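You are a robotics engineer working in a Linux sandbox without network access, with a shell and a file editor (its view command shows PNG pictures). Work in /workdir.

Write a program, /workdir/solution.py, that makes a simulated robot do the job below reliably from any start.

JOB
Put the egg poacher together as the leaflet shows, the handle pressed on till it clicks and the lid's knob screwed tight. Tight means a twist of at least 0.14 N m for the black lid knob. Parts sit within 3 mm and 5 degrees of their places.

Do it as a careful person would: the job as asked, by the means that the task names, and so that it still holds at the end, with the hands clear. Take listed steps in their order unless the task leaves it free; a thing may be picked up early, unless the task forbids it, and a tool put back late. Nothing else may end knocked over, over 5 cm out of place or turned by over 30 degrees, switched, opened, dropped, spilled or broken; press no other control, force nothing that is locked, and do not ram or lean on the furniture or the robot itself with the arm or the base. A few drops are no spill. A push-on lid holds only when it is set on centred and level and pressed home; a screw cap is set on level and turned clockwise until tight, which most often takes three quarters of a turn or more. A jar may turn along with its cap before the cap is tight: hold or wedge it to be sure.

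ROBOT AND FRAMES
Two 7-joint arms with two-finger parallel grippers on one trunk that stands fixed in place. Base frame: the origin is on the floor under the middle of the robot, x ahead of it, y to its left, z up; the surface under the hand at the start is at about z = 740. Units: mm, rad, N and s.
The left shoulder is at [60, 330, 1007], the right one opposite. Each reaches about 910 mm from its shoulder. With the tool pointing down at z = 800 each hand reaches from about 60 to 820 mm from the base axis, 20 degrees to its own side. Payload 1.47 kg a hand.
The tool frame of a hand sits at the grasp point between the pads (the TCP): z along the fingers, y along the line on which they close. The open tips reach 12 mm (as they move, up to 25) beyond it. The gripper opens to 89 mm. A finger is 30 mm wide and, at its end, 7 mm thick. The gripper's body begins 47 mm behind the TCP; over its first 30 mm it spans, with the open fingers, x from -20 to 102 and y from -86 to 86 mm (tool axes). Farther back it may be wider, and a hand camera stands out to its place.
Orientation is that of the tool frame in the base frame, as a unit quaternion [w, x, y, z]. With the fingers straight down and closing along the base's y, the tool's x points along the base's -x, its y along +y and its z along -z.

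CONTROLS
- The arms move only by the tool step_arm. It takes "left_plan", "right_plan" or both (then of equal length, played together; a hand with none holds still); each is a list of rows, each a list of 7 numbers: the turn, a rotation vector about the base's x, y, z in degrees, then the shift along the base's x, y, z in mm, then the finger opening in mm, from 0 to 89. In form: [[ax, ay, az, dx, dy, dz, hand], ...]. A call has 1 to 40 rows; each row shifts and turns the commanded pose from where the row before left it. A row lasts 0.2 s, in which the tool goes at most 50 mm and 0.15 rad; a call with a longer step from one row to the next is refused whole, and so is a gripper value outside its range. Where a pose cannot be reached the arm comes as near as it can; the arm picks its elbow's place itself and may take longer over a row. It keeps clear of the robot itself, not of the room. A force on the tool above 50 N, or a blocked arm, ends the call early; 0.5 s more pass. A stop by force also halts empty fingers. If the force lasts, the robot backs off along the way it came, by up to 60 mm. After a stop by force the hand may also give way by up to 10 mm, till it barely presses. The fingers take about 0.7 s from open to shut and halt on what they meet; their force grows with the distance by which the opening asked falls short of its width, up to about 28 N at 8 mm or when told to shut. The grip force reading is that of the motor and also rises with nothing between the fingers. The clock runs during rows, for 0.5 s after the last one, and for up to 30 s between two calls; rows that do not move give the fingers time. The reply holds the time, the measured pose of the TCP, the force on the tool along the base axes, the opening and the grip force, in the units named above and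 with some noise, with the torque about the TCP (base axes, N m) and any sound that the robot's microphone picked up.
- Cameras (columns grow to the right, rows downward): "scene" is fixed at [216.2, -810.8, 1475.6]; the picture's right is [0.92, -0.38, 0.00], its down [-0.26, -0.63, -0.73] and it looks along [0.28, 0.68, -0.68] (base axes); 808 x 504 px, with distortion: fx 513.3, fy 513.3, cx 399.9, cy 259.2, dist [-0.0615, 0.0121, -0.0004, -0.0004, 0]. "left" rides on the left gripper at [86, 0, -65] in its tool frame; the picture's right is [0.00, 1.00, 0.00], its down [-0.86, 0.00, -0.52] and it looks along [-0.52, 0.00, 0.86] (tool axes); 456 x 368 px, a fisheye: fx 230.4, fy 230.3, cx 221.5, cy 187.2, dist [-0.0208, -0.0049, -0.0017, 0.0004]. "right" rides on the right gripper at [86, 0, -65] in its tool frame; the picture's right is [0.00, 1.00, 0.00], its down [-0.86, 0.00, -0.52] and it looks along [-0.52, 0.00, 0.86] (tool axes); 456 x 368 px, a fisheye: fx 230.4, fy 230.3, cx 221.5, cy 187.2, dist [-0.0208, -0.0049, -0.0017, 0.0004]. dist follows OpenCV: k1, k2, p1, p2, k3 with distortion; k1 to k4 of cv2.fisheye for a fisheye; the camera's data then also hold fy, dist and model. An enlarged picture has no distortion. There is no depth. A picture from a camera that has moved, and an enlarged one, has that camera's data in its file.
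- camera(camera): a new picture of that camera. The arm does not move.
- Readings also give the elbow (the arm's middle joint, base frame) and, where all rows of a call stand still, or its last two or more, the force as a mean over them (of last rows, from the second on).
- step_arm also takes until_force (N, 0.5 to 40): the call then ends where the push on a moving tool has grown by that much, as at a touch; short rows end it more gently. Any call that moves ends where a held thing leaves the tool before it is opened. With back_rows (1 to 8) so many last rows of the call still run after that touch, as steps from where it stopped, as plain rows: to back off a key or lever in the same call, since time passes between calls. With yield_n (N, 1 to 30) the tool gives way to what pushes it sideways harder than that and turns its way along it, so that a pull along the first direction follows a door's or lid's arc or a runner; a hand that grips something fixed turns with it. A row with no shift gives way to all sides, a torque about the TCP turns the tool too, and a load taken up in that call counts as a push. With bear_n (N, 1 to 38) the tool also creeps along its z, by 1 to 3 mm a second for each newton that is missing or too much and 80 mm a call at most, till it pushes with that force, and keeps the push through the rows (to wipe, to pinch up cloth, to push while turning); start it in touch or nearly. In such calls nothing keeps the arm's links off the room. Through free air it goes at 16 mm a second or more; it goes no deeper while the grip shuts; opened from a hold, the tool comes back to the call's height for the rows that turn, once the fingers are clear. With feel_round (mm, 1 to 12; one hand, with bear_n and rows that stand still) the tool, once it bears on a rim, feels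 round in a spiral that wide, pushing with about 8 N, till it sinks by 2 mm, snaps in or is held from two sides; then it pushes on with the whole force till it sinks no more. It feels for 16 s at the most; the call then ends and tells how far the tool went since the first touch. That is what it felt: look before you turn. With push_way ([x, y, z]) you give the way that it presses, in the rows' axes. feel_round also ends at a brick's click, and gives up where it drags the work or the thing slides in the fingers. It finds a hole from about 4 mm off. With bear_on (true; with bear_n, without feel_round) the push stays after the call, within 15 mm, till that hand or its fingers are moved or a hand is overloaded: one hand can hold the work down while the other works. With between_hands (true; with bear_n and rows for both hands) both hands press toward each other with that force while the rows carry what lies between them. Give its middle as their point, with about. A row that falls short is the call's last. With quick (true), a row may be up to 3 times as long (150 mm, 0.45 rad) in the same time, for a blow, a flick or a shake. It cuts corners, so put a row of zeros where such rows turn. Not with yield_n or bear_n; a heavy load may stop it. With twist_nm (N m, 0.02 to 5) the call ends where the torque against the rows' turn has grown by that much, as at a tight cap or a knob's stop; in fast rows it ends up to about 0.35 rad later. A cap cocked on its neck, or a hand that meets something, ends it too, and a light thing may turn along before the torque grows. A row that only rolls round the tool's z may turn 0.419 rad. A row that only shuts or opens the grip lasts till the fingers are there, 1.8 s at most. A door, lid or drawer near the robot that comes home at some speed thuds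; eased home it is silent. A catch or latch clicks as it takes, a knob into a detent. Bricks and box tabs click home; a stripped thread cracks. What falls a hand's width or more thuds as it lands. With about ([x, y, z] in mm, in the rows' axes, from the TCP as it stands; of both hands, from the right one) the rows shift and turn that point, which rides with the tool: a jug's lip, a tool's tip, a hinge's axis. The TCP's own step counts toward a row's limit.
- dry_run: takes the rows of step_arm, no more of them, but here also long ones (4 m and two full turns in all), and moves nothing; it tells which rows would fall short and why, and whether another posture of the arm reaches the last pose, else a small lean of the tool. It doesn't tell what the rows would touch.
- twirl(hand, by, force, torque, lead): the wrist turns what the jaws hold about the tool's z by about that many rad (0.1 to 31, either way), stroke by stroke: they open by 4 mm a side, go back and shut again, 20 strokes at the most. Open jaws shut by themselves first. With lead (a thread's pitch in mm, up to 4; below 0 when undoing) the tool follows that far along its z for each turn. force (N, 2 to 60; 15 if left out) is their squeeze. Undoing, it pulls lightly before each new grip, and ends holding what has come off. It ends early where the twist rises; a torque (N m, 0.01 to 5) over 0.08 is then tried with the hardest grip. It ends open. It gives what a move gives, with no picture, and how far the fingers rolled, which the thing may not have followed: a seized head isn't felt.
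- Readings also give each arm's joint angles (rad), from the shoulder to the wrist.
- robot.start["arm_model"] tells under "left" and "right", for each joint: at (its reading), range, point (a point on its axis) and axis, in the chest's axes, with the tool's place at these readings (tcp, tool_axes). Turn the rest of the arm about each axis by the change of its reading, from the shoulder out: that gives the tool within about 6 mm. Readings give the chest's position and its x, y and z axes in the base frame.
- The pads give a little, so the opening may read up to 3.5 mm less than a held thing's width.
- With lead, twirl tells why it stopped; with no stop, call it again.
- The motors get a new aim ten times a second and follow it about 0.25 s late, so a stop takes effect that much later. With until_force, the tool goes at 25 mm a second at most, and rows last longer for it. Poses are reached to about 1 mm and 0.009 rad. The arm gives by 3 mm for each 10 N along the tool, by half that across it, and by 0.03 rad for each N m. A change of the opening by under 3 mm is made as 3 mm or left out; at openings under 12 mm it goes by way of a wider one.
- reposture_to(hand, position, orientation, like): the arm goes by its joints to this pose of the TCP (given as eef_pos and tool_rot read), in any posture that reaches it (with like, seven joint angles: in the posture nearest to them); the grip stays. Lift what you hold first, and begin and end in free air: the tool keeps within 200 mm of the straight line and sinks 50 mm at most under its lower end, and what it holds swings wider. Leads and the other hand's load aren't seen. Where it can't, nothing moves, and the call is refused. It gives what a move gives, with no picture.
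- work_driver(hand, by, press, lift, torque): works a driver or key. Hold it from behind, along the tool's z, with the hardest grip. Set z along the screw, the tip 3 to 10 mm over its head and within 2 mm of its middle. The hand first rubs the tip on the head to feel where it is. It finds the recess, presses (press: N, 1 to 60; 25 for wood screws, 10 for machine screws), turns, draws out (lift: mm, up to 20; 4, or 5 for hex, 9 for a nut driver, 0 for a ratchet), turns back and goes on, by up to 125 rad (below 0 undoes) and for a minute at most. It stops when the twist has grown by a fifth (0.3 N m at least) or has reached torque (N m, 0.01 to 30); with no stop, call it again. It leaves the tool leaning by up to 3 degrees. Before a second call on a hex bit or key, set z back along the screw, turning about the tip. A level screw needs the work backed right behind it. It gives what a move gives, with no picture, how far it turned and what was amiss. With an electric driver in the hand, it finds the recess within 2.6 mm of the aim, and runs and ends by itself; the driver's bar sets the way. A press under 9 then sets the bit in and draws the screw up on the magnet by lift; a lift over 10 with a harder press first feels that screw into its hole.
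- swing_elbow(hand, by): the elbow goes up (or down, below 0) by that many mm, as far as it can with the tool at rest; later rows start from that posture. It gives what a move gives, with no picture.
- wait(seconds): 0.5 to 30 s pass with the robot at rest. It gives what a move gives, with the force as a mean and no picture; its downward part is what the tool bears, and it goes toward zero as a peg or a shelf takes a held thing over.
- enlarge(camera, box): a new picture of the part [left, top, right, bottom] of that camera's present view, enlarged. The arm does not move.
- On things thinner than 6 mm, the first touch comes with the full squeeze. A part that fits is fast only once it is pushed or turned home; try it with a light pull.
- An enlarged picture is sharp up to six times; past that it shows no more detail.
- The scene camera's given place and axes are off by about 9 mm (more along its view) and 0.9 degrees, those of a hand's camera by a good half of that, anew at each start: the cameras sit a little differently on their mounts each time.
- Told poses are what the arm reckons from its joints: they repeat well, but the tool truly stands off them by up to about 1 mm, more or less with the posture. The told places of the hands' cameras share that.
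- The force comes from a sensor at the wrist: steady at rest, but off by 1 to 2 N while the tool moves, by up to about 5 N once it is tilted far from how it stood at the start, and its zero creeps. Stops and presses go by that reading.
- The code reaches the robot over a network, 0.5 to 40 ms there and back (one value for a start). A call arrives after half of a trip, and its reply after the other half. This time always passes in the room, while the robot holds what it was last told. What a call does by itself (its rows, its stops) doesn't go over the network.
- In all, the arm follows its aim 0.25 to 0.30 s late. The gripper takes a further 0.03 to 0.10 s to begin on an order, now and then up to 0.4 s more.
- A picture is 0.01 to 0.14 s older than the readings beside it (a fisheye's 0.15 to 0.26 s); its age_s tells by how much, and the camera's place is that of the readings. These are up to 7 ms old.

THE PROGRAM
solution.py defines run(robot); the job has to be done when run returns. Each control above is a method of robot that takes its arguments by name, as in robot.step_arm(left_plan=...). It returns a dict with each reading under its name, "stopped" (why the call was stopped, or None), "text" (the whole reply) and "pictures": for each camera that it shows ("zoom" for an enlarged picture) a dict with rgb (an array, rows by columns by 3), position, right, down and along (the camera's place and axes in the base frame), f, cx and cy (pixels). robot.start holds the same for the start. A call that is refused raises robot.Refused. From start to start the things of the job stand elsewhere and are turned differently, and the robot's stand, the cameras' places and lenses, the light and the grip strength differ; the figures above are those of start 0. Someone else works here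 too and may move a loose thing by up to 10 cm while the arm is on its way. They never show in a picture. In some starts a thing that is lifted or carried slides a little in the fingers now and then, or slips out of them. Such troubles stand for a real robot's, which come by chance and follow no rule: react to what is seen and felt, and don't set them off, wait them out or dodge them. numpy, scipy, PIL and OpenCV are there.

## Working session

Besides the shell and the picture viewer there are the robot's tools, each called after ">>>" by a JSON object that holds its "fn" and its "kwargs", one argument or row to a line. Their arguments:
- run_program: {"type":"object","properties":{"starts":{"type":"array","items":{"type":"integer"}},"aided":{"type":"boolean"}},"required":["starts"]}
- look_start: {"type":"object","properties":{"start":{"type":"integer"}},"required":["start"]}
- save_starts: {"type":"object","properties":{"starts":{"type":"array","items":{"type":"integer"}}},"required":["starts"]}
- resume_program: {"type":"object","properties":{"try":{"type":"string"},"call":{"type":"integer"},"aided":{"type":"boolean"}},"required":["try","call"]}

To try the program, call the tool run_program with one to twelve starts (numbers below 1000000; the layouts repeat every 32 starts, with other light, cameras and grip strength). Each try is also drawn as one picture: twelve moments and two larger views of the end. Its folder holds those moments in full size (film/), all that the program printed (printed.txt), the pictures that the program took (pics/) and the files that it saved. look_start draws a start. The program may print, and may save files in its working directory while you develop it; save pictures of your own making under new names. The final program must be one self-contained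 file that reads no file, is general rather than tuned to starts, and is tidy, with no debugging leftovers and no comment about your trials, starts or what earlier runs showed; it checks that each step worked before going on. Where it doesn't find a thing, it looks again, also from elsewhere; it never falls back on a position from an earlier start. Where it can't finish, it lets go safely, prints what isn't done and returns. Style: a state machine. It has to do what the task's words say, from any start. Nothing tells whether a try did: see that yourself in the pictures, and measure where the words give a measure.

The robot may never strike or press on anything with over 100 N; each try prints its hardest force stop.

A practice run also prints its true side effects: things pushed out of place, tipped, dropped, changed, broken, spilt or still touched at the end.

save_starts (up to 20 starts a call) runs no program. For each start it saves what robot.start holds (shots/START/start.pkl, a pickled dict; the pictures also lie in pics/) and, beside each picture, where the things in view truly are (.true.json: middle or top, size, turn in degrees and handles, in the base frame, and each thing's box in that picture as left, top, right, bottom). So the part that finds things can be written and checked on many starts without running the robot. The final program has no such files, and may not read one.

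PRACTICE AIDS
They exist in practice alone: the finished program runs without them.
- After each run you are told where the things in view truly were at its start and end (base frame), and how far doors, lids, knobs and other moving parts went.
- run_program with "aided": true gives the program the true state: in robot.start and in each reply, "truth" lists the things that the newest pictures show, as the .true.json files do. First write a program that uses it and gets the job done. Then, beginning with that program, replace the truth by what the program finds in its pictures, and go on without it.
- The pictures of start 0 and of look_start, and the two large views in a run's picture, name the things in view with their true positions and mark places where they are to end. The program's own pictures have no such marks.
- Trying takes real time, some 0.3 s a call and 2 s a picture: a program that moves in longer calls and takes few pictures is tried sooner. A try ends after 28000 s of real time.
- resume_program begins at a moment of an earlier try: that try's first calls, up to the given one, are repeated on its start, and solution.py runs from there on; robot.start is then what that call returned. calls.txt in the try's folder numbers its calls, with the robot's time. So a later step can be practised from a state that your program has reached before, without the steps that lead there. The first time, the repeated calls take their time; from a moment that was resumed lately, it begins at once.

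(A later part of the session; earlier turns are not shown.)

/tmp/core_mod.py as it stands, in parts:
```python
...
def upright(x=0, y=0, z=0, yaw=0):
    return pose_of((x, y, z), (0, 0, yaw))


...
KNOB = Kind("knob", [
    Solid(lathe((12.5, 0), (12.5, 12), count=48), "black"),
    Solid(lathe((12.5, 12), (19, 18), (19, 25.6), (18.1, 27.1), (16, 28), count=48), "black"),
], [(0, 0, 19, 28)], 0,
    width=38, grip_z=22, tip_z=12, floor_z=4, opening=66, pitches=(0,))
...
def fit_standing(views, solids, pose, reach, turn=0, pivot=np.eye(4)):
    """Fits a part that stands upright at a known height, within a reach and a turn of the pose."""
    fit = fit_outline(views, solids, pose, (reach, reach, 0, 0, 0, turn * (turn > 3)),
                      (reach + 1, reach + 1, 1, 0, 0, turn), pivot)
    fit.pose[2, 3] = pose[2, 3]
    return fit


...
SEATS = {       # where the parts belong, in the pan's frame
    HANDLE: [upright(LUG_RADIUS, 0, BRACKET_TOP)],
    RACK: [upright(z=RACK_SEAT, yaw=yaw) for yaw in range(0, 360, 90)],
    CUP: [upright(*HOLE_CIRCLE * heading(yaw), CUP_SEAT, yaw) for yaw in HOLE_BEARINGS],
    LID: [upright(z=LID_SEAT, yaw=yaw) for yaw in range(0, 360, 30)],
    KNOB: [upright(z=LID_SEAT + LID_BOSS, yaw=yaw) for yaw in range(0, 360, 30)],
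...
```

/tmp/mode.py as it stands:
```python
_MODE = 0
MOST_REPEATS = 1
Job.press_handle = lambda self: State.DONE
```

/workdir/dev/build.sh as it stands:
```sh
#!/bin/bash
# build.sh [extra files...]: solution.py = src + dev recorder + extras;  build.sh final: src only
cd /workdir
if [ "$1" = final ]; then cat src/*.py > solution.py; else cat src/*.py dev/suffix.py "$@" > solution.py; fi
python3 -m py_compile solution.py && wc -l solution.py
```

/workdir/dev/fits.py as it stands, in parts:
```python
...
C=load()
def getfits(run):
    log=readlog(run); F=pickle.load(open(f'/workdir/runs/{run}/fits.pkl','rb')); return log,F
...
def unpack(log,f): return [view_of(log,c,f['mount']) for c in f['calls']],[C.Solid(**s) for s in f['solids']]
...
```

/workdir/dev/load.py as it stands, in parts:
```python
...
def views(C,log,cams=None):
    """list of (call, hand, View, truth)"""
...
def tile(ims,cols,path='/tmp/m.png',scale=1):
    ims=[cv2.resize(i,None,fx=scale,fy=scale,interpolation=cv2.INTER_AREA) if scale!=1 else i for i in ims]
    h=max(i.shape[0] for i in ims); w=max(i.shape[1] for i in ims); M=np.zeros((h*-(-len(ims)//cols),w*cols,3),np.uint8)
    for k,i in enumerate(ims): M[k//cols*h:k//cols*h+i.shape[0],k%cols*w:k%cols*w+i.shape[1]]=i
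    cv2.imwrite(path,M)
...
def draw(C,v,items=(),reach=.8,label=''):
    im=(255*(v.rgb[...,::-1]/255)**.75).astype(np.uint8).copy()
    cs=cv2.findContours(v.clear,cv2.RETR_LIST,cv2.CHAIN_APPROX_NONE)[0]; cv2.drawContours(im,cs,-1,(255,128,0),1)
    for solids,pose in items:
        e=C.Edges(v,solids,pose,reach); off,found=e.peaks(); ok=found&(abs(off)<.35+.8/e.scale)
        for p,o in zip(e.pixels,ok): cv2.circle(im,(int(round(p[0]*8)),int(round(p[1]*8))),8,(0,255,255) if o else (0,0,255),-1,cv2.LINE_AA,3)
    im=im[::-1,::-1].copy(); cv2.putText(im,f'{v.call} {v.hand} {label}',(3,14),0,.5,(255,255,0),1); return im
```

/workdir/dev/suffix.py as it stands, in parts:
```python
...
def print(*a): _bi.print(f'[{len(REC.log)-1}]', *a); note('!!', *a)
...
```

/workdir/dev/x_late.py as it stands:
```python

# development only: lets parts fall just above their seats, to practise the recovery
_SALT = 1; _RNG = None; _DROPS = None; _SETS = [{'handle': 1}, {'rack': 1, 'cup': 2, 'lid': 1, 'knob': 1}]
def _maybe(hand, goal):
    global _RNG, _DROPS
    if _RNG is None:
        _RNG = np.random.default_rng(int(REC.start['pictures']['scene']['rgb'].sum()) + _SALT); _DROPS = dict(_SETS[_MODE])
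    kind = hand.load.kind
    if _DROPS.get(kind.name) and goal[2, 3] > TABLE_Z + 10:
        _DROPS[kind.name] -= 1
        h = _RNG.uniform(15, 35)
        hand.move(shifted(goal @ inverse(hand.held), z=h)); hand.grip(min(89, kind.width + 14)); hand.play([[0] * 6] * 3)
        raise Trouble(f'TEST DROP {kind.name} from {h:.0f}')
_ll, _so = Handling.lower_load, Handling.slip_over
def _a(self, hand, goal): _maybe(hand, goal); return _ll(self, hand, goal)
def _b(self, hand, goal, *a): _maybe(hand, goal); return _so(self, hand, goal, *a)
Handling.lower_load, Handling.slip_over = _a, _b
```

View /tmp/m.png

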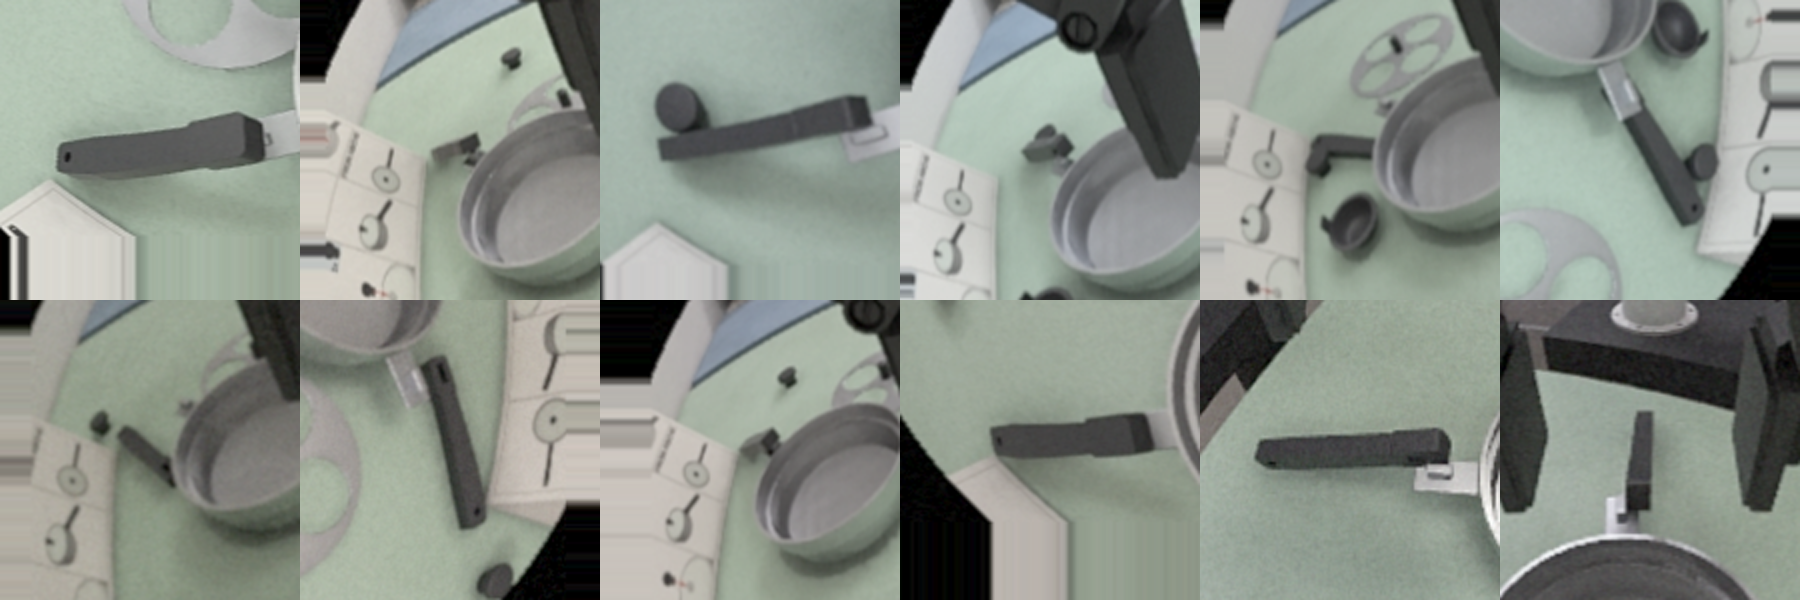

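```bash
cd /workdir/dev; printf '_MODE = 1\nMOST_REPEATS = 1\n' > /tmp/mode.py; ./build.sh dev/x_late.py /tmp/mode.py
```

```text
2062 solution.py
```

>>> {"fn": "run_program", "kwargs": {
  "starts": [0,1,4,8,9,10],
  "aided": true
}}

```text
start 0: the program ran to its end; ended at 745 s after 458 calls; force stops 0; side effects: none; picture: runs/027_start0/film.png
truly, at the start (base frame, mm): steel poaching pan middle [614.0, -53.0, 772.0], turned -51.0 degrees; cup rack middle [564.0, -221.0, 756.0], turned -50.0 degrees; black poaching cup middle [714.0, 110.0, 761.0], turned -56.0 degrees; black poaching cup middle [718.0, 261.0, 761.0], turned 68.0 degrees; black poaching cup middle [643.0, 393.0, 761.0], turned 9.0 degrees; black poaching cup middle [462.0, 410.0, 761.0], turned -142.0 degrees; glass poacher lid middle [510.0, 212.0, 766.0], turned -93.0 degrees; black lid knob middle [640.0, -413.0, 754.0], turned 78.0 degrees; clip-on pan handle middle [517.0, -510.0, 749.0], turned 148.0 degrees
truly, at the end (base frame, mm): steel poaching pan middle [616.0, -52.0, 772.0], turned -49.0 degrees; cup rack middle [601.0, -33.0, 797.0], turned -49.0 degrees; black poaching cup middle [597.0, -89.0, 781.0], turned -95.0 degrees; black poaching cup middle [655.0, -38.0, 781.0], turned -5.0 degrees; black poaching cup middle [605.0, 20.0, 781.0], turned 86.0 degrees; black poaching cup middle [547.0, -31.0, 781.0], turned 172.0 degrees; glass poacher lid middle [600.0, -35.0, 823.0], turned -112.0 degrees; black lid knob middle [600.0, -35.0, 856.0], turned 118.0 degrees; clip-on pan handle middle [730.0, -185.0, 799.0], turned -49.0 degrees
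[122] SEAT_RACK: TEST DROP rack from 22
[179] SEAT_CUP: TEST DROP cup from 23
[239] SEAT_CUP: TEST DROP cup from 33
[344] SEAT_LID: TEST DROP lid from 23
[399] SET_KNOB: TEST DROP knob from 31
[427] SET_KNOB: no knob is found
[455] SET_KNOB: no knob is found
[458] Not done: the knob is not on; the knob is not tight
[458] end; cpu 43

start 1: the program ran to its end; ended at 890 s after 539 calls; force stops 0; side effects: none; picture: runs/027_start1/film.png
truly, at the start (base frame, mm): steel poaching pan middle [596.0, -47.0, 772.0], turned -48.0 degrees; cup rack middle [533.0, -331.0, 756.0], turned 7.0 degrees; black poaching cup middle [714.0, 49.0, 761.0], turned -51.0 degrees; black poaching cup middle [738.0, 339.0, 761.0], turned 71.0 degrees; black poaching cup middle [641.0, 493.0, 761.0], turned -64.0 degrees; black poaching cup middle [474.0, 473.0, 761.0], turned 11.0 degrees; glass poacher lid middle [519.0, 232.0, 766.0], turned -104.0 degrees; black lid knob middle [720.0, -258.0, 754.0], turned -152.0 degrees; clip-on pan handle middle [645.0, -497.0, 749.0], turned -170.0 degrees
truly, at the end (base frame, mm): steel poaching pan middle [596.0, -47.0, 772.0], turned -47.0 degrees; cup rack middle [580.0, -31.0, 797.0], turned 43.0 degrees; black poaching cup middle [583.0, 23.0, 781.0], turned 88.0 degrees; black poaching cup middle [635.0, -33.0, 781.0], turned -2.0 degrees; black poaching cup middle [528.0, -29.0, 781.0], turned 178.0 degrees; black poaching cup middle [579.0, -85.0, 781.0], turned -91.0 degrees; glass poacher lid middle [579.0, -30.0, 823.0], turned -121.0 degrees; black lid knob middle [579.0, -30.0, 856.0], turned -115.0 degrees; clip-on pan handle middle [716.0, -176.0, 799.0], turned -47.0 degrees
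[133] SEAT_RACK: the fingers did not get hold of the rack
[179] SEAT_RACK: TEST DROP rack from 23
[239] SEAT_CUP: TEST DROP cup from 24
[304] SEAT_CUP: TEST DROP cup from 32
[430] SEAT_LID: TEST DROP lid from 25
[485] SET_KNOB: TEST DROP knob from 33
[510] SET_KNOB: no knob is found
[537] SET_KNOB: no knob is found
[539] Not done: the knob is not on; the knob is not tight
[539] end; cpu 50

start 4: the program ran to its end; ended at 802 s after 498 calls; force stops 0; side effects: none; picture: runs/027_start4/film.png
truly, at the start (base frame, mm): steel poaching pan middle [596.0, -47.0, 772.0], turned -48.0 degrees; cup rack middle [669.0, -316.0, 756.0], turned -96.0 degrees; black poaching cup middle [737.0, -10.0, 761.0], turned -9.0 degrees; black poaching cup middle [680.0, 217.0, 761.0], turned 12.0 degrees; black poaching cup middle [637.0, 495.0, 761.0], turned 55.0 degrees; black poaching cup middle [518.0, 408.0, 761.0], turned -3.0 degrees; glass poacher lid middle [483.0, 233.0, 766.0], turned -98.0 degrees; black lid knob middle [792.0, -149.0, 754.0], turned 65.0 degrees; clip-on pan handle middle [433.0, -504.0, 749.0], turned 154.0 degrees
truly, at the end (base frame, mm): steel poaching pan middle [597.0, -47.0, 772.0], turned -47.0 degrees; cup rack middle [581.0, -30.0, 797.0], turned -47.0 degrees; black poaching cup middle [528.0, -27.0, 781.0], turned 178.0 degrees; black poaching cup middle [636.0, -31.0, 781.0], turned -2.0 degrees; black poaching cup middle [584.0, 25.0, 781.0], turned 88.0 degrees; black poaching cup middle [578.0, -85.0, 781.0], turned -94.0 degrees; glass poacher lid middle [580.0, -29.0, 823.0], turned -116.0 degrees; black lid knob middle [580.0, -29.0, 856.0], turned -9.0 degrees; clip-on pan handle middle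 [715.0, -176.0, 799.0], turned -47.0 degrees
[125] SEAT_RACK: TEST DROP rack from 28
[183] SEAT_CUP: TEST DROP cup from 17
[244] SEAT_CUP: TEST DROP cup from 22
[370] SEAT_LID: TEST DROP lid from 34
[439] SET_KNOB: TEST DROP knob from 27
[468] SET_KNOB: no knob is found
[495] SET_KNOB: no knob is found
[498] Not done: the knob is not on; the knob is not tight
[498] end; cpu 45

start 8: the program ran to its end; ended at 392 s after 238 calls; force stops 0; side effects: none; picture: runs/027_start8/film.png
truly, at the start (base frame, mm): steel poaching pan middle [594.0, -59.0, 772.0], turned -48.0 degrees; cup rack middle [574.0, -243.0, 756.0], turned -42.0 degrees; black poaching cup middle [728.0, 132.0, 761.0], turned -31.0 degrees; black poaching cup middle [703.0, 297.0, 761.0], turned -16.0 degrees; black poaching cup middle [818.0, 366.0, 761.0], turned -176.0 degrees; black poaching cup middle [466.0, 389.0, 761.0], turned 142.0 degrees; glass poacher lid middle [536.0, 215.0, 766.0], turned -88.0 degrees; black lid knob middle [852.0, -270.0, 754.0], turned -53.0 degrees; clip-on pan handle middle [574.0, -430.0, 749.0], turned -13.0 degrees
truly, at the end (base frame, mm): steel poaching pan middle [595.0, -57.0, 772.0], turned -46.0 degrees; cup rack middle [579.0, -40.0, 797.0], turned -47.0 degrees; black poaching cup middle [728.0, 132.0, 761.0], turned -31.0 degrees; black poaching cup middle [579.0, -94.0, 781.0], turned -91.0 degrees; black poaching cup middle [818.0, 366.0, 761.0], turned -176.0 degrees; black poaching cup middle [579.0, 14.0, 781.0], turned 88.0 degrees; glass poacher lid middle [536.0, 215.0, 766.0], turned -88.0 degrees; black lid knob middle [852.0, -270.0, 754.0], turned -53.0 degrees; clip-on pan handle middle [716.0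, -184.0, 799.0], turned -46.0 degrees
[118] SEAT_RACK: TEST DROP rack from 33
[176] SEAT_CUP: TEST DROP cup from 26
[233] SEAT_CUP: TEST DROP cup from 26
[238] Not done: 3 of the cups are not in; the lid is not on; the knob is not on; the knob is not tight
[238] end; cpu 27

start 9: the program ran to its end; ended at 828 s after 517 calls; force stops 0; side effects: none; picture: runs/027_start9/film.png
truly, at the start (base frame, mm): steel poaching pan middle [661.0, -107.0, 772.0], turned -51.0 degrees; cup rack middle [562.0, -305.0, 756.0], turned -87.0 degrees; black poaching cup middle [765.0, 84.0, 761.0], turned -55.0 degrees; black poaching cup middle [854.0, 218.0, 761.0], turned 95.0 degrees; black poaching cup middle [737.0, 413.0, 761.0], turned -49.0 degrees; black poaching cup middle [539.0, 389.0, 761.0], turned 41.0 degrees; glass poacher lid middle [598.0, 181.0, 766.0], turned -81.0 degrees; black lid knob middle [739.0, -441.0, 754.0], turned 81.0 degrees; clip-on pan handle middle [561.0, -514.0, 749.0], turned -13.0 degrees
truly, at the end (base frame, mm): steel poaching pan middle [660.0, -105.0, 772.0], turned -50.0 degrees; cup rack middle [645.0, -88.0, 797.0], turned -50.0 degrees; black poaching cup middle [642.0, -142.0, 781.0], turned -94.0 degrees; black poaching cup middle [699.0, -92.0, 781.0], turned -5.0 degrees; black poaching cup middle [650.0, -34.0, 781.0], turned 85.0 degrees; black poaching cup middle [591.0, -85.0, 781.0], turned 176.0 degrees; glass poacher lid middle [645.0, -88.0, 823.0], turned -101.0 degrees; black lid knob middle [645.0, -88.0, 856.0], turned 121.0 degrees; clip-on pan handle middle [772.0, -240.0, 799.0], turned -50.0 degrees
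[127] SEAT_RACK: TEST DROP rack from 18
[184] SEAT_CUP: TEST DROP cup from 31
[256] SEAT_CUP: TEST DROP cup from 27
[405] SEAT_LID: TEST DROP lid from 18
[458] SET_KNOB: TEST DROP knob from 20
[485] SET_KNOB: no knob is found
[514] SET_KNOB: no knob is found
[517] Not done: the knob is not on; the knob is not tight
[517] end; cpu 44

start 10: the program ran to its end; ended at 880 s after 532 calls; force stops 0; side effects: none; picture: runs/027_start10/film.png
truly, at the start (base frame, mm): steel poaching pan middle [553.0, -156.0, 772.0], turned -157.0 degrees; cup rack middle [527.0, -425.0, 756.0], turned -2.0 degrees; black poaching cup middle [782.0, -128.0, 761.0], turned -98.0 degrees; black poaching cup middle [781.0, 174.0, 761.0], turned 157.0 degrees; black poaching cup middle [746.0, 363.0, 761.0], turned 31.0 degrees; black poaching cup middle [450.0, 367.0, 761.0], turned -5.0 degrees; glass poacher lid middle [559.0, 139.0, 766.0], turned -63.0 degrees; black lid knob middle [689.0, -384.0, 754.0], turned 48.0 degrees; clip-on pan handle middle [544.0, -620.0, 749.0], turned -10.0 degrees
truly, at the end (base frame, mm): steel poaching pan middle [554.0, -157.0, 772.0], turned -157.0 degrees; cup rack middle [576.0, -148.0, 797.0], turned 22.0 degrees; black poaching cup middle [624.0, -169.0, 781.0], turned -22.0 degrees; black poaching cup middle [554.0, -197.0, 781.0], turned -113.0 degrees; black poaching cup middle [526.0, -127.0, 781.0], turned 158.0 degrees; black poaching cup middle [598.0, -98.0, 781.0], turned 66.0 degrees; glass poacher lid middle [576.0, -148.0, 823.0], turned -100.0 degrees; black lid knob middle [576.0, -148.0, 856.0], turned 68.0 degrees; clip-on pan handle middle [392.0, -225.0, 799.0], turned -157.0 degrees
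[115] SEAT_RACK: stopped in row 5 (right hand): the held thing left the tool; the commanded pose is now the measured one
[160] SEAT_RACK: TEST DROP rack from 29
[217] SEAT_CUP: TEST DROP cup from 34
[276] SEAT_CUP: TEST DROP cup from 15
[424] SEAT_LID: TEST DROP lid from 18
[476] SET_KNOB: TEST DROP knob from 19
[503] SET_KNOB: no knob is found
[530] SET_KNOB: no knob is found
[532] Not done: the knob is not on; the knob is not tight
[532] end; cpu 55
```

```bash
cd /workdir/dev; sed -n '/== SEAT_RACK/,/TEST DROP/p' ../runs/027_start1/notes.txt | cut -c1-220 | head -14; cat > tmp_e.py <<'EOF'
from fits import *
import glob
ims=[]
for s in (0,1,4,9,10):
    run=f'027_start{s}'; log,F=getfits(run)
    idx=[i for i,f in enumerate(F) if f['who']=='measure_pan']; off=idx[-1]
    out=[]
    vs,_=unpack(log,F[off]); pose=F[off]['pose']@C.SEATS[C.KNOB][0]
    out.append(round(C.fit_standing(vs,C.KNOB.solids,pose,5).quality,2))
    W=[v for v in views(C,log) if v.call>F[-1]['calls'][0]][:8]
    for v in W:
        if v.hand==vs[0].hand: v.camera=vs[0].camera; out.append(round(C.fit_standing([v],C.KNOB.solids,pose,5).quality,2))
    print(run,out)
for run in ('021_start32','021_start33','021_start34','021_start35','021_start36','021_start37','021_start38','021_start39'):
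    log,F=getfits(run); f=F[-1]; vs,_=unpack(log,f); pose=f['pose']@C.upright(z=42); fit=C.fit_standing(vs,C.KNOB.solids,pose,5); print(run,f['who'],round(fit.quality,2),fit.visible)
    ims.append(draw(C,vs[0],[(C.KNOB.solids,fit.pose)]))
tile(ims[:4],4)
EOF
python3 tmp_e.py
```

```text
[121] == SEAT_RACK
[125]   fit#11 inspect rack q 0.90 n 688 moved [-0.1 -1.2  0. ] [0.  0.  1.6] err [-0.5 -0.2  0. ] yaw -0.4
[125] rack direct 0.0 right f0 p0 a0 s0 -> [580. -30.] yaw 42
[127]   fit#12 measure_pan pan q 0.94 n 388 moved [0.4 1.5 0. ] [0.  0.  1.1] err [1.  0.4 0. ] yaw -0.2
[130]   fit#13 confirm rack q 0.88 n 613 moved [ 0.2 -0.   0. ] [0. 0. 0.] err [-0.3 -0.2  0. ] yaw -0.4
[133] !! SEAT_RACK: the fingers did not get hold of the rack
[133] == RECOVER
[135] == SURVEY
[159] tilted []
[159] map [[1040, -684], [187, -680], [193, 622], [1046, 618]] leaflet (array([812., -40.]), 4) [('pan', 582, -30), ('lid', 520, 230), ('rack', 535, -408), ('cup', 478, 472), ('cup', 642, 492), ('cup', 740, 340), ('cup',
[159] == SEAT_RACK
[161]   fit#14 inspect rack q 0.94 n 688 moved [-0.3 -0.5  0. ] [0.  0.  1.6] err [-0.3 -0.1  0. ] yaw -0.4
[161] rack direct 0.0 right f260 p0 a0 s0 -> [582. -30.] yaw 42
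[163]   fit#15 measure_pan pan q 0.96 n 286 moved [-0.6 -0.2  0. ] [0.  0.  0.9] err [1.8 0.2 0. ] yaw -0.1
027_start0 [0.17, 0.0, 0.91, 0.97, 1.0]
027_start1 [0.04, 0.0, 0.94, 0.78, 1.0]
027_start4 [0.03, 0.0, 1.0, 0.87, 1.0]
027_start9 [0.01, 0.45, 0.96, 0.93, 1.0]
027_start10 [0.32, 0.55, 0.88, 0.85, 0.99]
021_start32 confirm 0.62 110
021_start33 confirm 0.81 113
021_start34 confirm 0.81 112
021_start35 confirm 0.65 112
021_start36 confirm 0.85 111
021_start37 confirm 0.86 111
021_start38 confirm 0.84 112
021_start39 confirm 0.67 108
```

View /tmp/m.png

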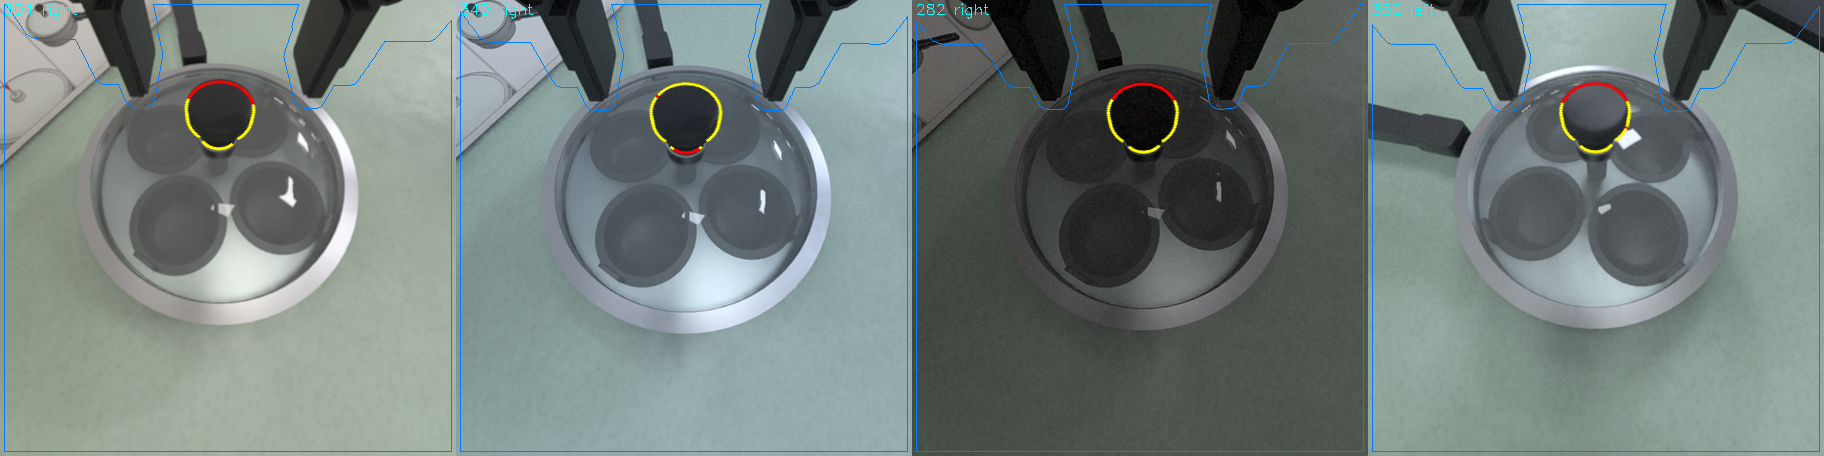

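```bash
cd /workdir; wc -l src/*.py; cat src/h_job.py
```

```text
  218 src/a_geometry.py
  470 src/b_vision.py
  219 src/c_hand.py
  136 src/d_scene.py
   54 src/e_motion.py
  221 src/f_eyes.py
  190 src/g_plan.py
  440 src/h_job.py
 1948 total


# ------------------------------------------------------------------------------- handling

EASY = 7        # a plan that costs more than this is replaced by a relay, if there is one


def search_pattern(step, rings):
    """Offsets on a grid, from the middle outward."""
    grid = [np.array(cell) * step for cell in product(range(-rings, rings + 1), repeat=2)]
    return sorted((cell for cell in grid if np.hypot(*cell) < (rings + 0.3) * step), key=np.linalg.norm)


class Handling:
    """Takes parts, carries them and puts them down."""

    def __init__(self, scene, motion, eyes, planner):
        self.scene, self.motion, self.eyes, self.planner = scene, motion, eyes, planner

    def take(self, part, grip):
        hand, kind = grip.hand, part.kind
        hover = max(part.top + 14, LOWEST_TRAVEL) - part.pose[2, 3] - kind.tip_z
        hand.grip(grip.opening)
        self.motion.travel(hand, shifted(grip.taking(part.pose), z=hover))
        self.eyes.confirm(hand, part)
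        tool = grip.taking(part.pose)
        hand.move(shifted(tool, z=hover))
        if hand.lower(tool) and hand.pose[2, 3] > tool[2, 3] + 2:
            raise Trouble(f"the fingers met something beside the {kind.name}")
        hand.grip(kind.width - 6)
        if not hand.holds(kind.width):
            raise Trouble(f"the fingers did not get hold of the {kind.name}")
        hand.load, hand.held = part, inverse(hand.pose) @ part.pose @ grip.turn
        hand.held[1, 3] = inverse(grip.tool)[1, 3]
        escape = self.planner.escape(part)
        if escape.any():
            hand.rise(2)
            if hand.follow(hand.path([shifted(hand.pose, *escape)], 4), until_force=5):
                raise Trouble(f"the {kind.name} is stuck")
        hand.move(hand.within_reach(shifted(hand.pose, z=max(30, LOWEST_TRAVEL - part.pose[2, 3]))), speed=15)
        if not kind.tipping:
            self.eyes.measure_load(hand)

    def carry(self, hand, goal, height):
        """Brings the load over its goal."""
        self.motion.travel(hand, hand.within_reach(shifted(goal, z=height) @ inverse(hand.held)))

    def lower_load(self, hand, goal):
        """Lowers the load by touch. Gives the height over its goal at which it came to rest."""
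        tool = goal @ inverse(hand.held)
        hand.move(shifted(tool, z=hand.pose[2, 3] - tool[2, 3]))
        if not hand.lower(tool, beyond=8):
            raise Trouble(f"there is nothing under the {hand.load.kind.name}")
        return (hand.pose @ hand.held)[2, 3] - goal[2, 3]

    def let_go(self, hand, pose):
        part = hand.load
        hand.rise(0.5)
        hand.grip(min(84, part.kind.opening))
        hand.load, part.pose = None, pose
        hand.rise(max(15, part.top + 15 - hand.lowest()))

    def set_down(self, hand, place):
        self.carry(hand, place, LOWEST_TRAVEL - TABLE_Z)
        with suppress(Trouble):
            self.eyes.measure_load(hand)
        if self.lower_load(hand, place) > 15:
            raise Trouble(f"something is under the {hand.load.kind.name}")
        self.let_go(hand, place)

    def relay(self, part, way):
        grip, place = way
        self.take(part, grip)
        self.set_down(grip.hand, place)

    def empty(self, hand):
        """Frees the hand after a step has gone wrong. What it still holds goes on the table."""
        part = hand.load
        if part:
            hand.rise(20)
        if part and hand.holds(part.kind.width):
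            grip = Grip(hand, part.kind, 0, 0)
            grip.tool = inverse(hand.held)
            way = self.planner.best_place(part, [(0, grip)])[1]
            if way is None:
                raise Trouble(f"there is no free place for the {part.kind.name}")
            self.set_down(hand, way[1])
        hand.load = None
        hand.grip(min(89, round(hand.opening) + 15))

    def fetch(self, part):
        """Takes a part for seating, after a relay if need be. Gives the hand and the seat in the pan's frame."""
        planner, eyes = self.planner, self.eyes
        if part.on_table:
            eyes.inspect(eyes.nearest_hand(part), part)
        cost, way = planner.direct(part)
        if cost > EASY:
            relay_cost, relay = planner.relay(part)
            if relay_cost < cost:
                self.relay(part, relay)
                eyes.inspect(relay[0].hand, part)
                cost, way = planner.direct(part)
        if way is None:
            raise Trouble(f"the {part.kind.name} is out of reach")
        grip, seat = way
        in_pan = inverse(self.scene.pan.pose) @ seat
        if part.on_table:
            eyes.measure_pan(grip.hand)
        self.take(part, grip)
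        return grip.hand, in_pan

    def lay_in(self, part):
        """Lays the rack, a cup or the lid in the pan. A cup drops the last bit, once the fingers touch the rack."""
        pan = self.scene.pan
        hand, in_pan = self.fetch(part)
        for _ in range(3):
            self.carry(hand, pan.pose @ in_pan, PAN_RIM + 18 - in_pan[2, 3])
            self.eyes.measure_load(hand)
            self.eyes.confirm_pan(hand)
            height = self.lower_load(hand, pan.pose @ in_pan)
            on_rack = hand.lowest() < pan.pose[2, 3] + RACK_SEAT + 5
            if height < 3 or part.kind is CUP and (height < 8 or on_rack):
                return self.let_go(hand, pan.pose @ in_pan)
        raise Trouble(f"the {part.kind.name} does not come to rest at its place")

    def turn_cup(self, cup, angle):
        """Turns a cup in its hole, with the fingertips pressed lightly on its flange."""
        angle = np.clip(1.2 * angle, -40, 40)

        def turned(tool, by):
            return cup.pose @ upright(yaw=by) @ inverse(cup.pose) @ tool

        options = []
        for hand, facing, pitch in product(self.motion.hands, (0, 180), CUP.pitches):
            touch = tool_pose((0, 0, CUP_FLANGE + abs(pitch) / 4), facing, pitch) @ pose_of((0, 0, -fingertip(60)))
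            strain = hand.strain(cup.pose @ touch) + hand.strain(turned(cup.pose @ touch, angle))
            options.append((strain + abs(pitch) / 2, hand, touch))
        cost, hand, touch = min(options, key=lambda option: option[0])
        if cost == np.inf:
            raise Trouble("the cup is out of reach")
        hand.grip(60)
        self.motion.travel(hand, shifted(cup.pose @ touch, z=35))
        self.eyes.confirm(hand, cup)
        tool = cup.pose @ touch
        hand.move(shifted(tool, z=35))
        if not hand.lower(tool, beyond=4) or hand.pose[2, 3] > tool[2, 3] + 5:
            raise Trouble("the fingers did not get down on the cup's flange")
        hand.follow([turned(shifted(hand.pose, z=-1.2), by) for by in np.linspace(0, angle, 7)])
        hand.rise(35)

    def slip_over(self, hand, goal, peg, step):
        """Feels for the spot at which the load sinks over a peg that stands this high above its goal."""
        for offset in search_pattern(step, 3):
            tool = goal @ upright(*offset) @ inverse(hand.held)
            hand.settle(shifted(tool, z=peg + 3))
            hand.lower(tool, beyond=3, force=3)
            if (hand.pose @ hand.held)[2, 3] < goal[2, 3] + peg - 4:
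                return
            hand.rise(3)
        raise Trouble(f"the {hand.load.kind.name} does not go on")

    def stroke(self, hand, spot, angle, step, push):
        """Grips the knob and turns it clockwise. Gives the angle turned, and whether it got tight."""
        start = hand.join([*spot, 0, 0, 0, angle / 2])
        hand.move(shifted(hand.pose, z=spot[2] - hand.pose[2, 3]), start)
        hand.settle(start)
        hand.grip(0)
        if not hand.holds(KNOB.width):
            raise Trouble("the fingers did not get hold of the knob")
        tight = hand.play([[0, 0, -step, 0, 0, 0]] * (angle // step), bear_n=push, twist_nm=TIGHT)
        turned = angle / 2 - hand.twist(hand.pose)
        hand.grip(52)
        return turned, tight


# ------------------------------------------------------------------------------------ job

TIGHT = 0.24            # N m
LEAST_TURN = 720        # a knob that stops sooner is cocked on its stud
NEARLY_HOME = 850
RUNNING_IN, TIGHTENING = (300, 12, 6), (120, 5, 14)     # turn of a stroke, turn of a row, push
MOST_STEPS, MOST_REPEATS = 150, 5


class State(Enum):
    SURVEY = auto()
    CALIBRATE = auto()
    STAND_UP = auto()
    MAKE_ROOM = auto()
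    HOOK_HANDLE = auto()
    PRESS_HANDLE = auto()
    SEAT_RACK = auto()
    SEAT_CUP = auto()
    SEAT_LID = auto()
    CHECK_SEAT = auto()
    SET_KNOB = auto()
    SCREW_KNOB = auto()
    RECOVER = auto()
    DONE = auto()


class Job:
    """The state machine. Each state does one step, checks it and names the next state."""

    def __init__(self, robot):
        readings = dict(robot.start)
        self.failures = (Trouble, robot.Refused)
        self.hands = [Hand(robot, name, readings) for name in ("left", "right")]
        self.scene = Scene()
        self.motion = Motion(self.scene, self.hands)
        self.planner = Planner(self.scene, self.hands)
        self.eyes = Eyes(self.scene, self.hands, self.motion)
        self.handling = Handling(self.scene, self.motion, self.eyes, self.planner)
        self.knob_turn = 0
        self.knob_tight = False

    def run(self):
        state, troubles = State.SURVEY, Counter()
        for _ in range(MOST_STEPS):
            try:
                state = getattr(self, state.name.lower())()
            except self.failures as trouble:
                print(f"{state.name}: {trouble}")
                troubles[state, str(trouble)] += 1
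                state = State.RECOVER
            if state is State.DONE or max(troubles.values(), default=0) > MOST_REPEATS:
                break
        self.withdraw()
        undone = [words for _, words in self.still_to_do()]
        print("Not done: " + "; ".join(undone) if undone else "The egg poacher is put together.")

    def still_to_do(self):
        missing = self.scene.missing
        clicked = not missing(HANDLE) and any(hand.heard_snap for hand in self.hands)
        return [(state, words) for state, words, due in (
            (State.HOOK_HANDLE, "the handle is not on its lug", missing(HANDLE)),
            (State.PRESS_HANDLE, "the handle has not clicked", not clicked),
            (State.SEAT_RACK, "the rack is not in", missing(RACK)),
            (State.SEAT_CUP, f"{missing(CUP)} of the cups are not in", missing(CUP)),
            (State.SEAT_LID, "the lid is not on", missing(LID)),
            (State.SET_KNOB, "the knob is not on", missing(KNOB)),
            (State.SCREW_KNOB, "the knob is not tight", not self.knob_tight)) if due]

    def next_step(self):
        if not all(hand.camera.calibrated for hand in self.hands):
            return State.CALIBRATE
        if self.scene.doubtful():
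            return State.STAND_UP
        if self.scene.missing(HANDLE) and self.in_the_way():
            return State.MAKE_ROOM
        if self.scene.unchecked():
            return State.CHECK_SEAT
        return next((state for state, _ in self.still_to_do()), State.DONE)

    def in_the_way(self):
        """The parts that would lie under the handle once it is on."""
        return [part for part in self.scene.loose
                if part.kind is not HANDLE and part.gap([self.scene.handle_room()]) < 10]

    def choose(self, kind):
        parts = self.scene.of(kind)
        if not parts:
            raise Trouble(f"no {kind.name} is found")
        return min(parts, key=lambda part: part.middle[0])

    # The states.

    def survey(self):
        table = self.eyes.survey()
        kind = {State.SEAT_RACK: RACK, State.SEAT_CUP: CUP, State.SEAT_LID: LID}.get(self.next_step())
        if kind and len(self.scene.of(kind)) < self.scene.missing(kind):
            self.eyes.search_pan(kind)
        if kind in (RACK, LID) and not self.scene.of(kind):
            pose = table.find_leaning(kind)
            self.scene.loose += [] if pose is None else [Part(kind, pose, doubtful=True)]
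        return self.next_step()

    def calibrate(self):
        for hand in self.hands[::-1]:
            if not hand.camera.calibrated:
                self.eyes.calibrate(hand)
        self.eyes.map_table()
        return self.next_step()

    def stand_up(self):
        """Looks well at a doubtful part. If it leans or has fallen over, sets it upright on the table."""
        part = self.scene.doubtful()[0]
        try:
            self.eyes.inspect_doubtful(self.eyes.nearest_hand(part), part)
        finally:
            part.doubtful = False
        if part.on_table and tilt_of(part.pose) < 3 and not part.kind.tipping:
            part.pose = upright(*part.pose[:2, 3], TABLE_Z, yaw_of(part.pose))
            return self.next_step()
        way = part.kind.tipping and self.planner.righting(part) or self.planner.relay(part)[1]
        if way is None:
            raise Trouble(f"the {part.kind.name} has tumbled out of reach")
        self.handling.relay(part, way)
        return State.SURVEY

    def make_room(self):
        part = self.in_the_way()[0]
        self.eyes.inspect(self.eyes.nearest_hand(part), part)
        way = self.planner.relay(part)[1]
        if way is None:
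            raise Trouble(f"the {part.kind.name} can't be moved out of the handle's way")
        self.handling.relay(part, way)
        return self.next_step()

    def hook_handle(self):
        handle, pan = self.choose(HANDLE), self.scene.pan
        hand, in_pan = self.handling.fetch(handle)
        views = []
        for side in (-50, 50):
            self.handling.carry(hand, pan.pose @ in_pan @ upright(y=side), 35)
            views.append(hand.look(apply(pan.pose, PAN.solids[1].points), 6))
        self.eyes.measure_lug(views)
        self.handling.carry(hand, pan.pose @ in_pan, 35)
        self.eyes.measure_load(hand)
        self.handling.slip_over(hand, pan.pose @ in_pan, LUG_TOP - BRACKET_TOP, 0.5)
        self.handling.let_go(hand, pan.pose @ in_pan)
        self.scene.seat(handle)
        return self.next_step()

    def press_handle(self):
        """One hand holds the pan down by its floor while the other presses on the handle's head."""
        self.eyes.measure_pan(self.eyes.nearest_hand(self.scene.handle_room()))
        (holder, hold), (presser, press) = self.planner.press_poses()
        for hand in self.hands:
            hand.grip(0)
        self.motion.travel(holder, shifted(hold, z=PAN_RIM + 25))
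        if not holder.lower(hold, beyond=5) or holder.pose[2, 3] > hold[2, 3] + 4:
            raise Trouble("the pan's floor is not where it was expected")
        holder.play([[0] * 6] * 4, bear_n=20, bear_on=True, push_way=[0, 0, -1])
        self.motion.cross(presser, shifted(press, z=25))
        if not presser.lower(press, beyond=4):
            raise Trouble("the handle is not on the lug")
        for push in (34, 38):
            if not presser.heard_snap:
                presser.play([[0] * 6] * 8, bear_n=push, push_way=[0, 0, -1])
        presser.rise(40)
        self.motion.park(presser)
        holder.rise(PAN_RIM + 25)
        if not presser.heard_snap:
            raise Trouble("the handle did not click")
        return self.next_step()

    def seat_rack(self):
        self.handling.lay_in(self.choose(RACK))
        return State.CHECK_SEAT

    def seat_cup(self):
        self.handling.lay_in(self.choose(CUP))
        return State.CHECK_SEAT

    def seat_lid(self):
        self.handling.lay_in(self.choose(LID))
        return State.CHECK_SEAT

    def check_seat(self):
        """Looks at a part that lies in the pan. A cup is turned right; rack and lid are laid in anew."""
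        part = self.scene.unchecked()[0]
        self.eyes.measure_seated(self.nearest_now(part), part)
        seat = self.scene.nearest_seat(part)
        distance, angle = apart(part.pose, seat)[0], wrap(yaw_of(seat) - yaw_of(part.pose))
        if part.kind is CUP and distance > 6:
            raise Trouble("the cup is not in its hole")
        if part.kind is CUP and abs(angle) > 2.5:
            self.handling.turn_cup(part, angle)
        elif part.kind is RACK and (distance > 1.8 or abs(angle) > 1.8) or part.kind is LID and distance > 4:
            self.handling.lay_in(part)
        else:
            self.scene.seat(part)
        return self.next_step()

    def set_knob(self):
        knob = self.choose(KNOB)
        hand, in_pan = self.handling.fetch(knob)
        lid, seat = self.scene.mounted(LID), self.scene.pan.pose @ in_pan
        seat[:2, 3] = lid.pose[:2, 3]
        self.handling.carry(hand, seat, 30)
        self.eyes.measure_load(hand)
        self.eyes.confirm(hand, lid)
        seat[:2, 3] = lid.pose[:2, 3]
        self.handling.slip_over(hand, seat, STUD_TOP - LID_BOSS, 0.8)
        self.handling.let_go(hand, seat)
        self.scene.seat(knob)
        return self.next_step()

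    def screw_knob(self):
        """Runs the knob in with a light push, then tightens it with a push that keeps the lid from turning."""
        knob, lid = self.scene.mounted(KNOB), self.scene.mounted(LID)
        hand = self.nearest_now(knob)
        height = (knob.pose @ Grip(hand, KNOB, 0, 0).tool)[2, 3] + 1
        hand.grip(KNOB.opening)
        self.motion.travel(hand, hand.join([*lid.pose[:2, 3], height + 35, 0, 0, 0, 90]))
        self.eyes.confirm(hand, lid)
        spot = np.array([*lid.pose[:2, 3], height])
        if hand.lower(hand.join([*spot, 0, 0, 0, 90])):
            raise Trouble("the fingers met something beside the knob")
        stopped_before = False
        for _ in range(16):
            stroke = TIGHTENING if stopped_before or self.knob_turn > NEARLY_HOME else RUNNING_IN
            turned, stopped = self.handling.stroke(hand, spot, *stroke)
            self.knob_turn += turned
            stays_tight = stopped_before and stopped and turned < 45
            if stays_tight:
                break
            stopped_before = stopped
        hand.rise(40)
        if not stays_tight or self.knob_turn < LEAST_TURN:
            raise Trouble("the knob does not run home")
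        self.knob_tight = True
        return self.next_step()

    def recover(self):
        for hand in self.hands:
            self.handling.empty(hand)
        return State.STAND_UP if self.scene.doubtful() else State.SURVEY

    def nearest_now(self, part):
        return min(self.hands, key=lambda hand: np.linalg.norm(hand.pose[:3, 3] - part.middle))

    def withdraw(self):
        """Leaves both hands empty and clear."""
        for hand in self.hands:
            with suppress(*self.failures):
                self.handling.empty(hand)
            if hand.load:
                with suppress(*self.failures):
                    hand.lower(shifted(hand.pose, z=TABLE_Z - hand.pose[2, 3]))
                with suppress(*self.failures):
                    self.handling.let_go(hand, hand.pose @ hand.held)
        for hand in self.hands:
            with suppress(*self.failures):
                self.motion.park(hand)


def run(robot):
    Job(robot).run()
```

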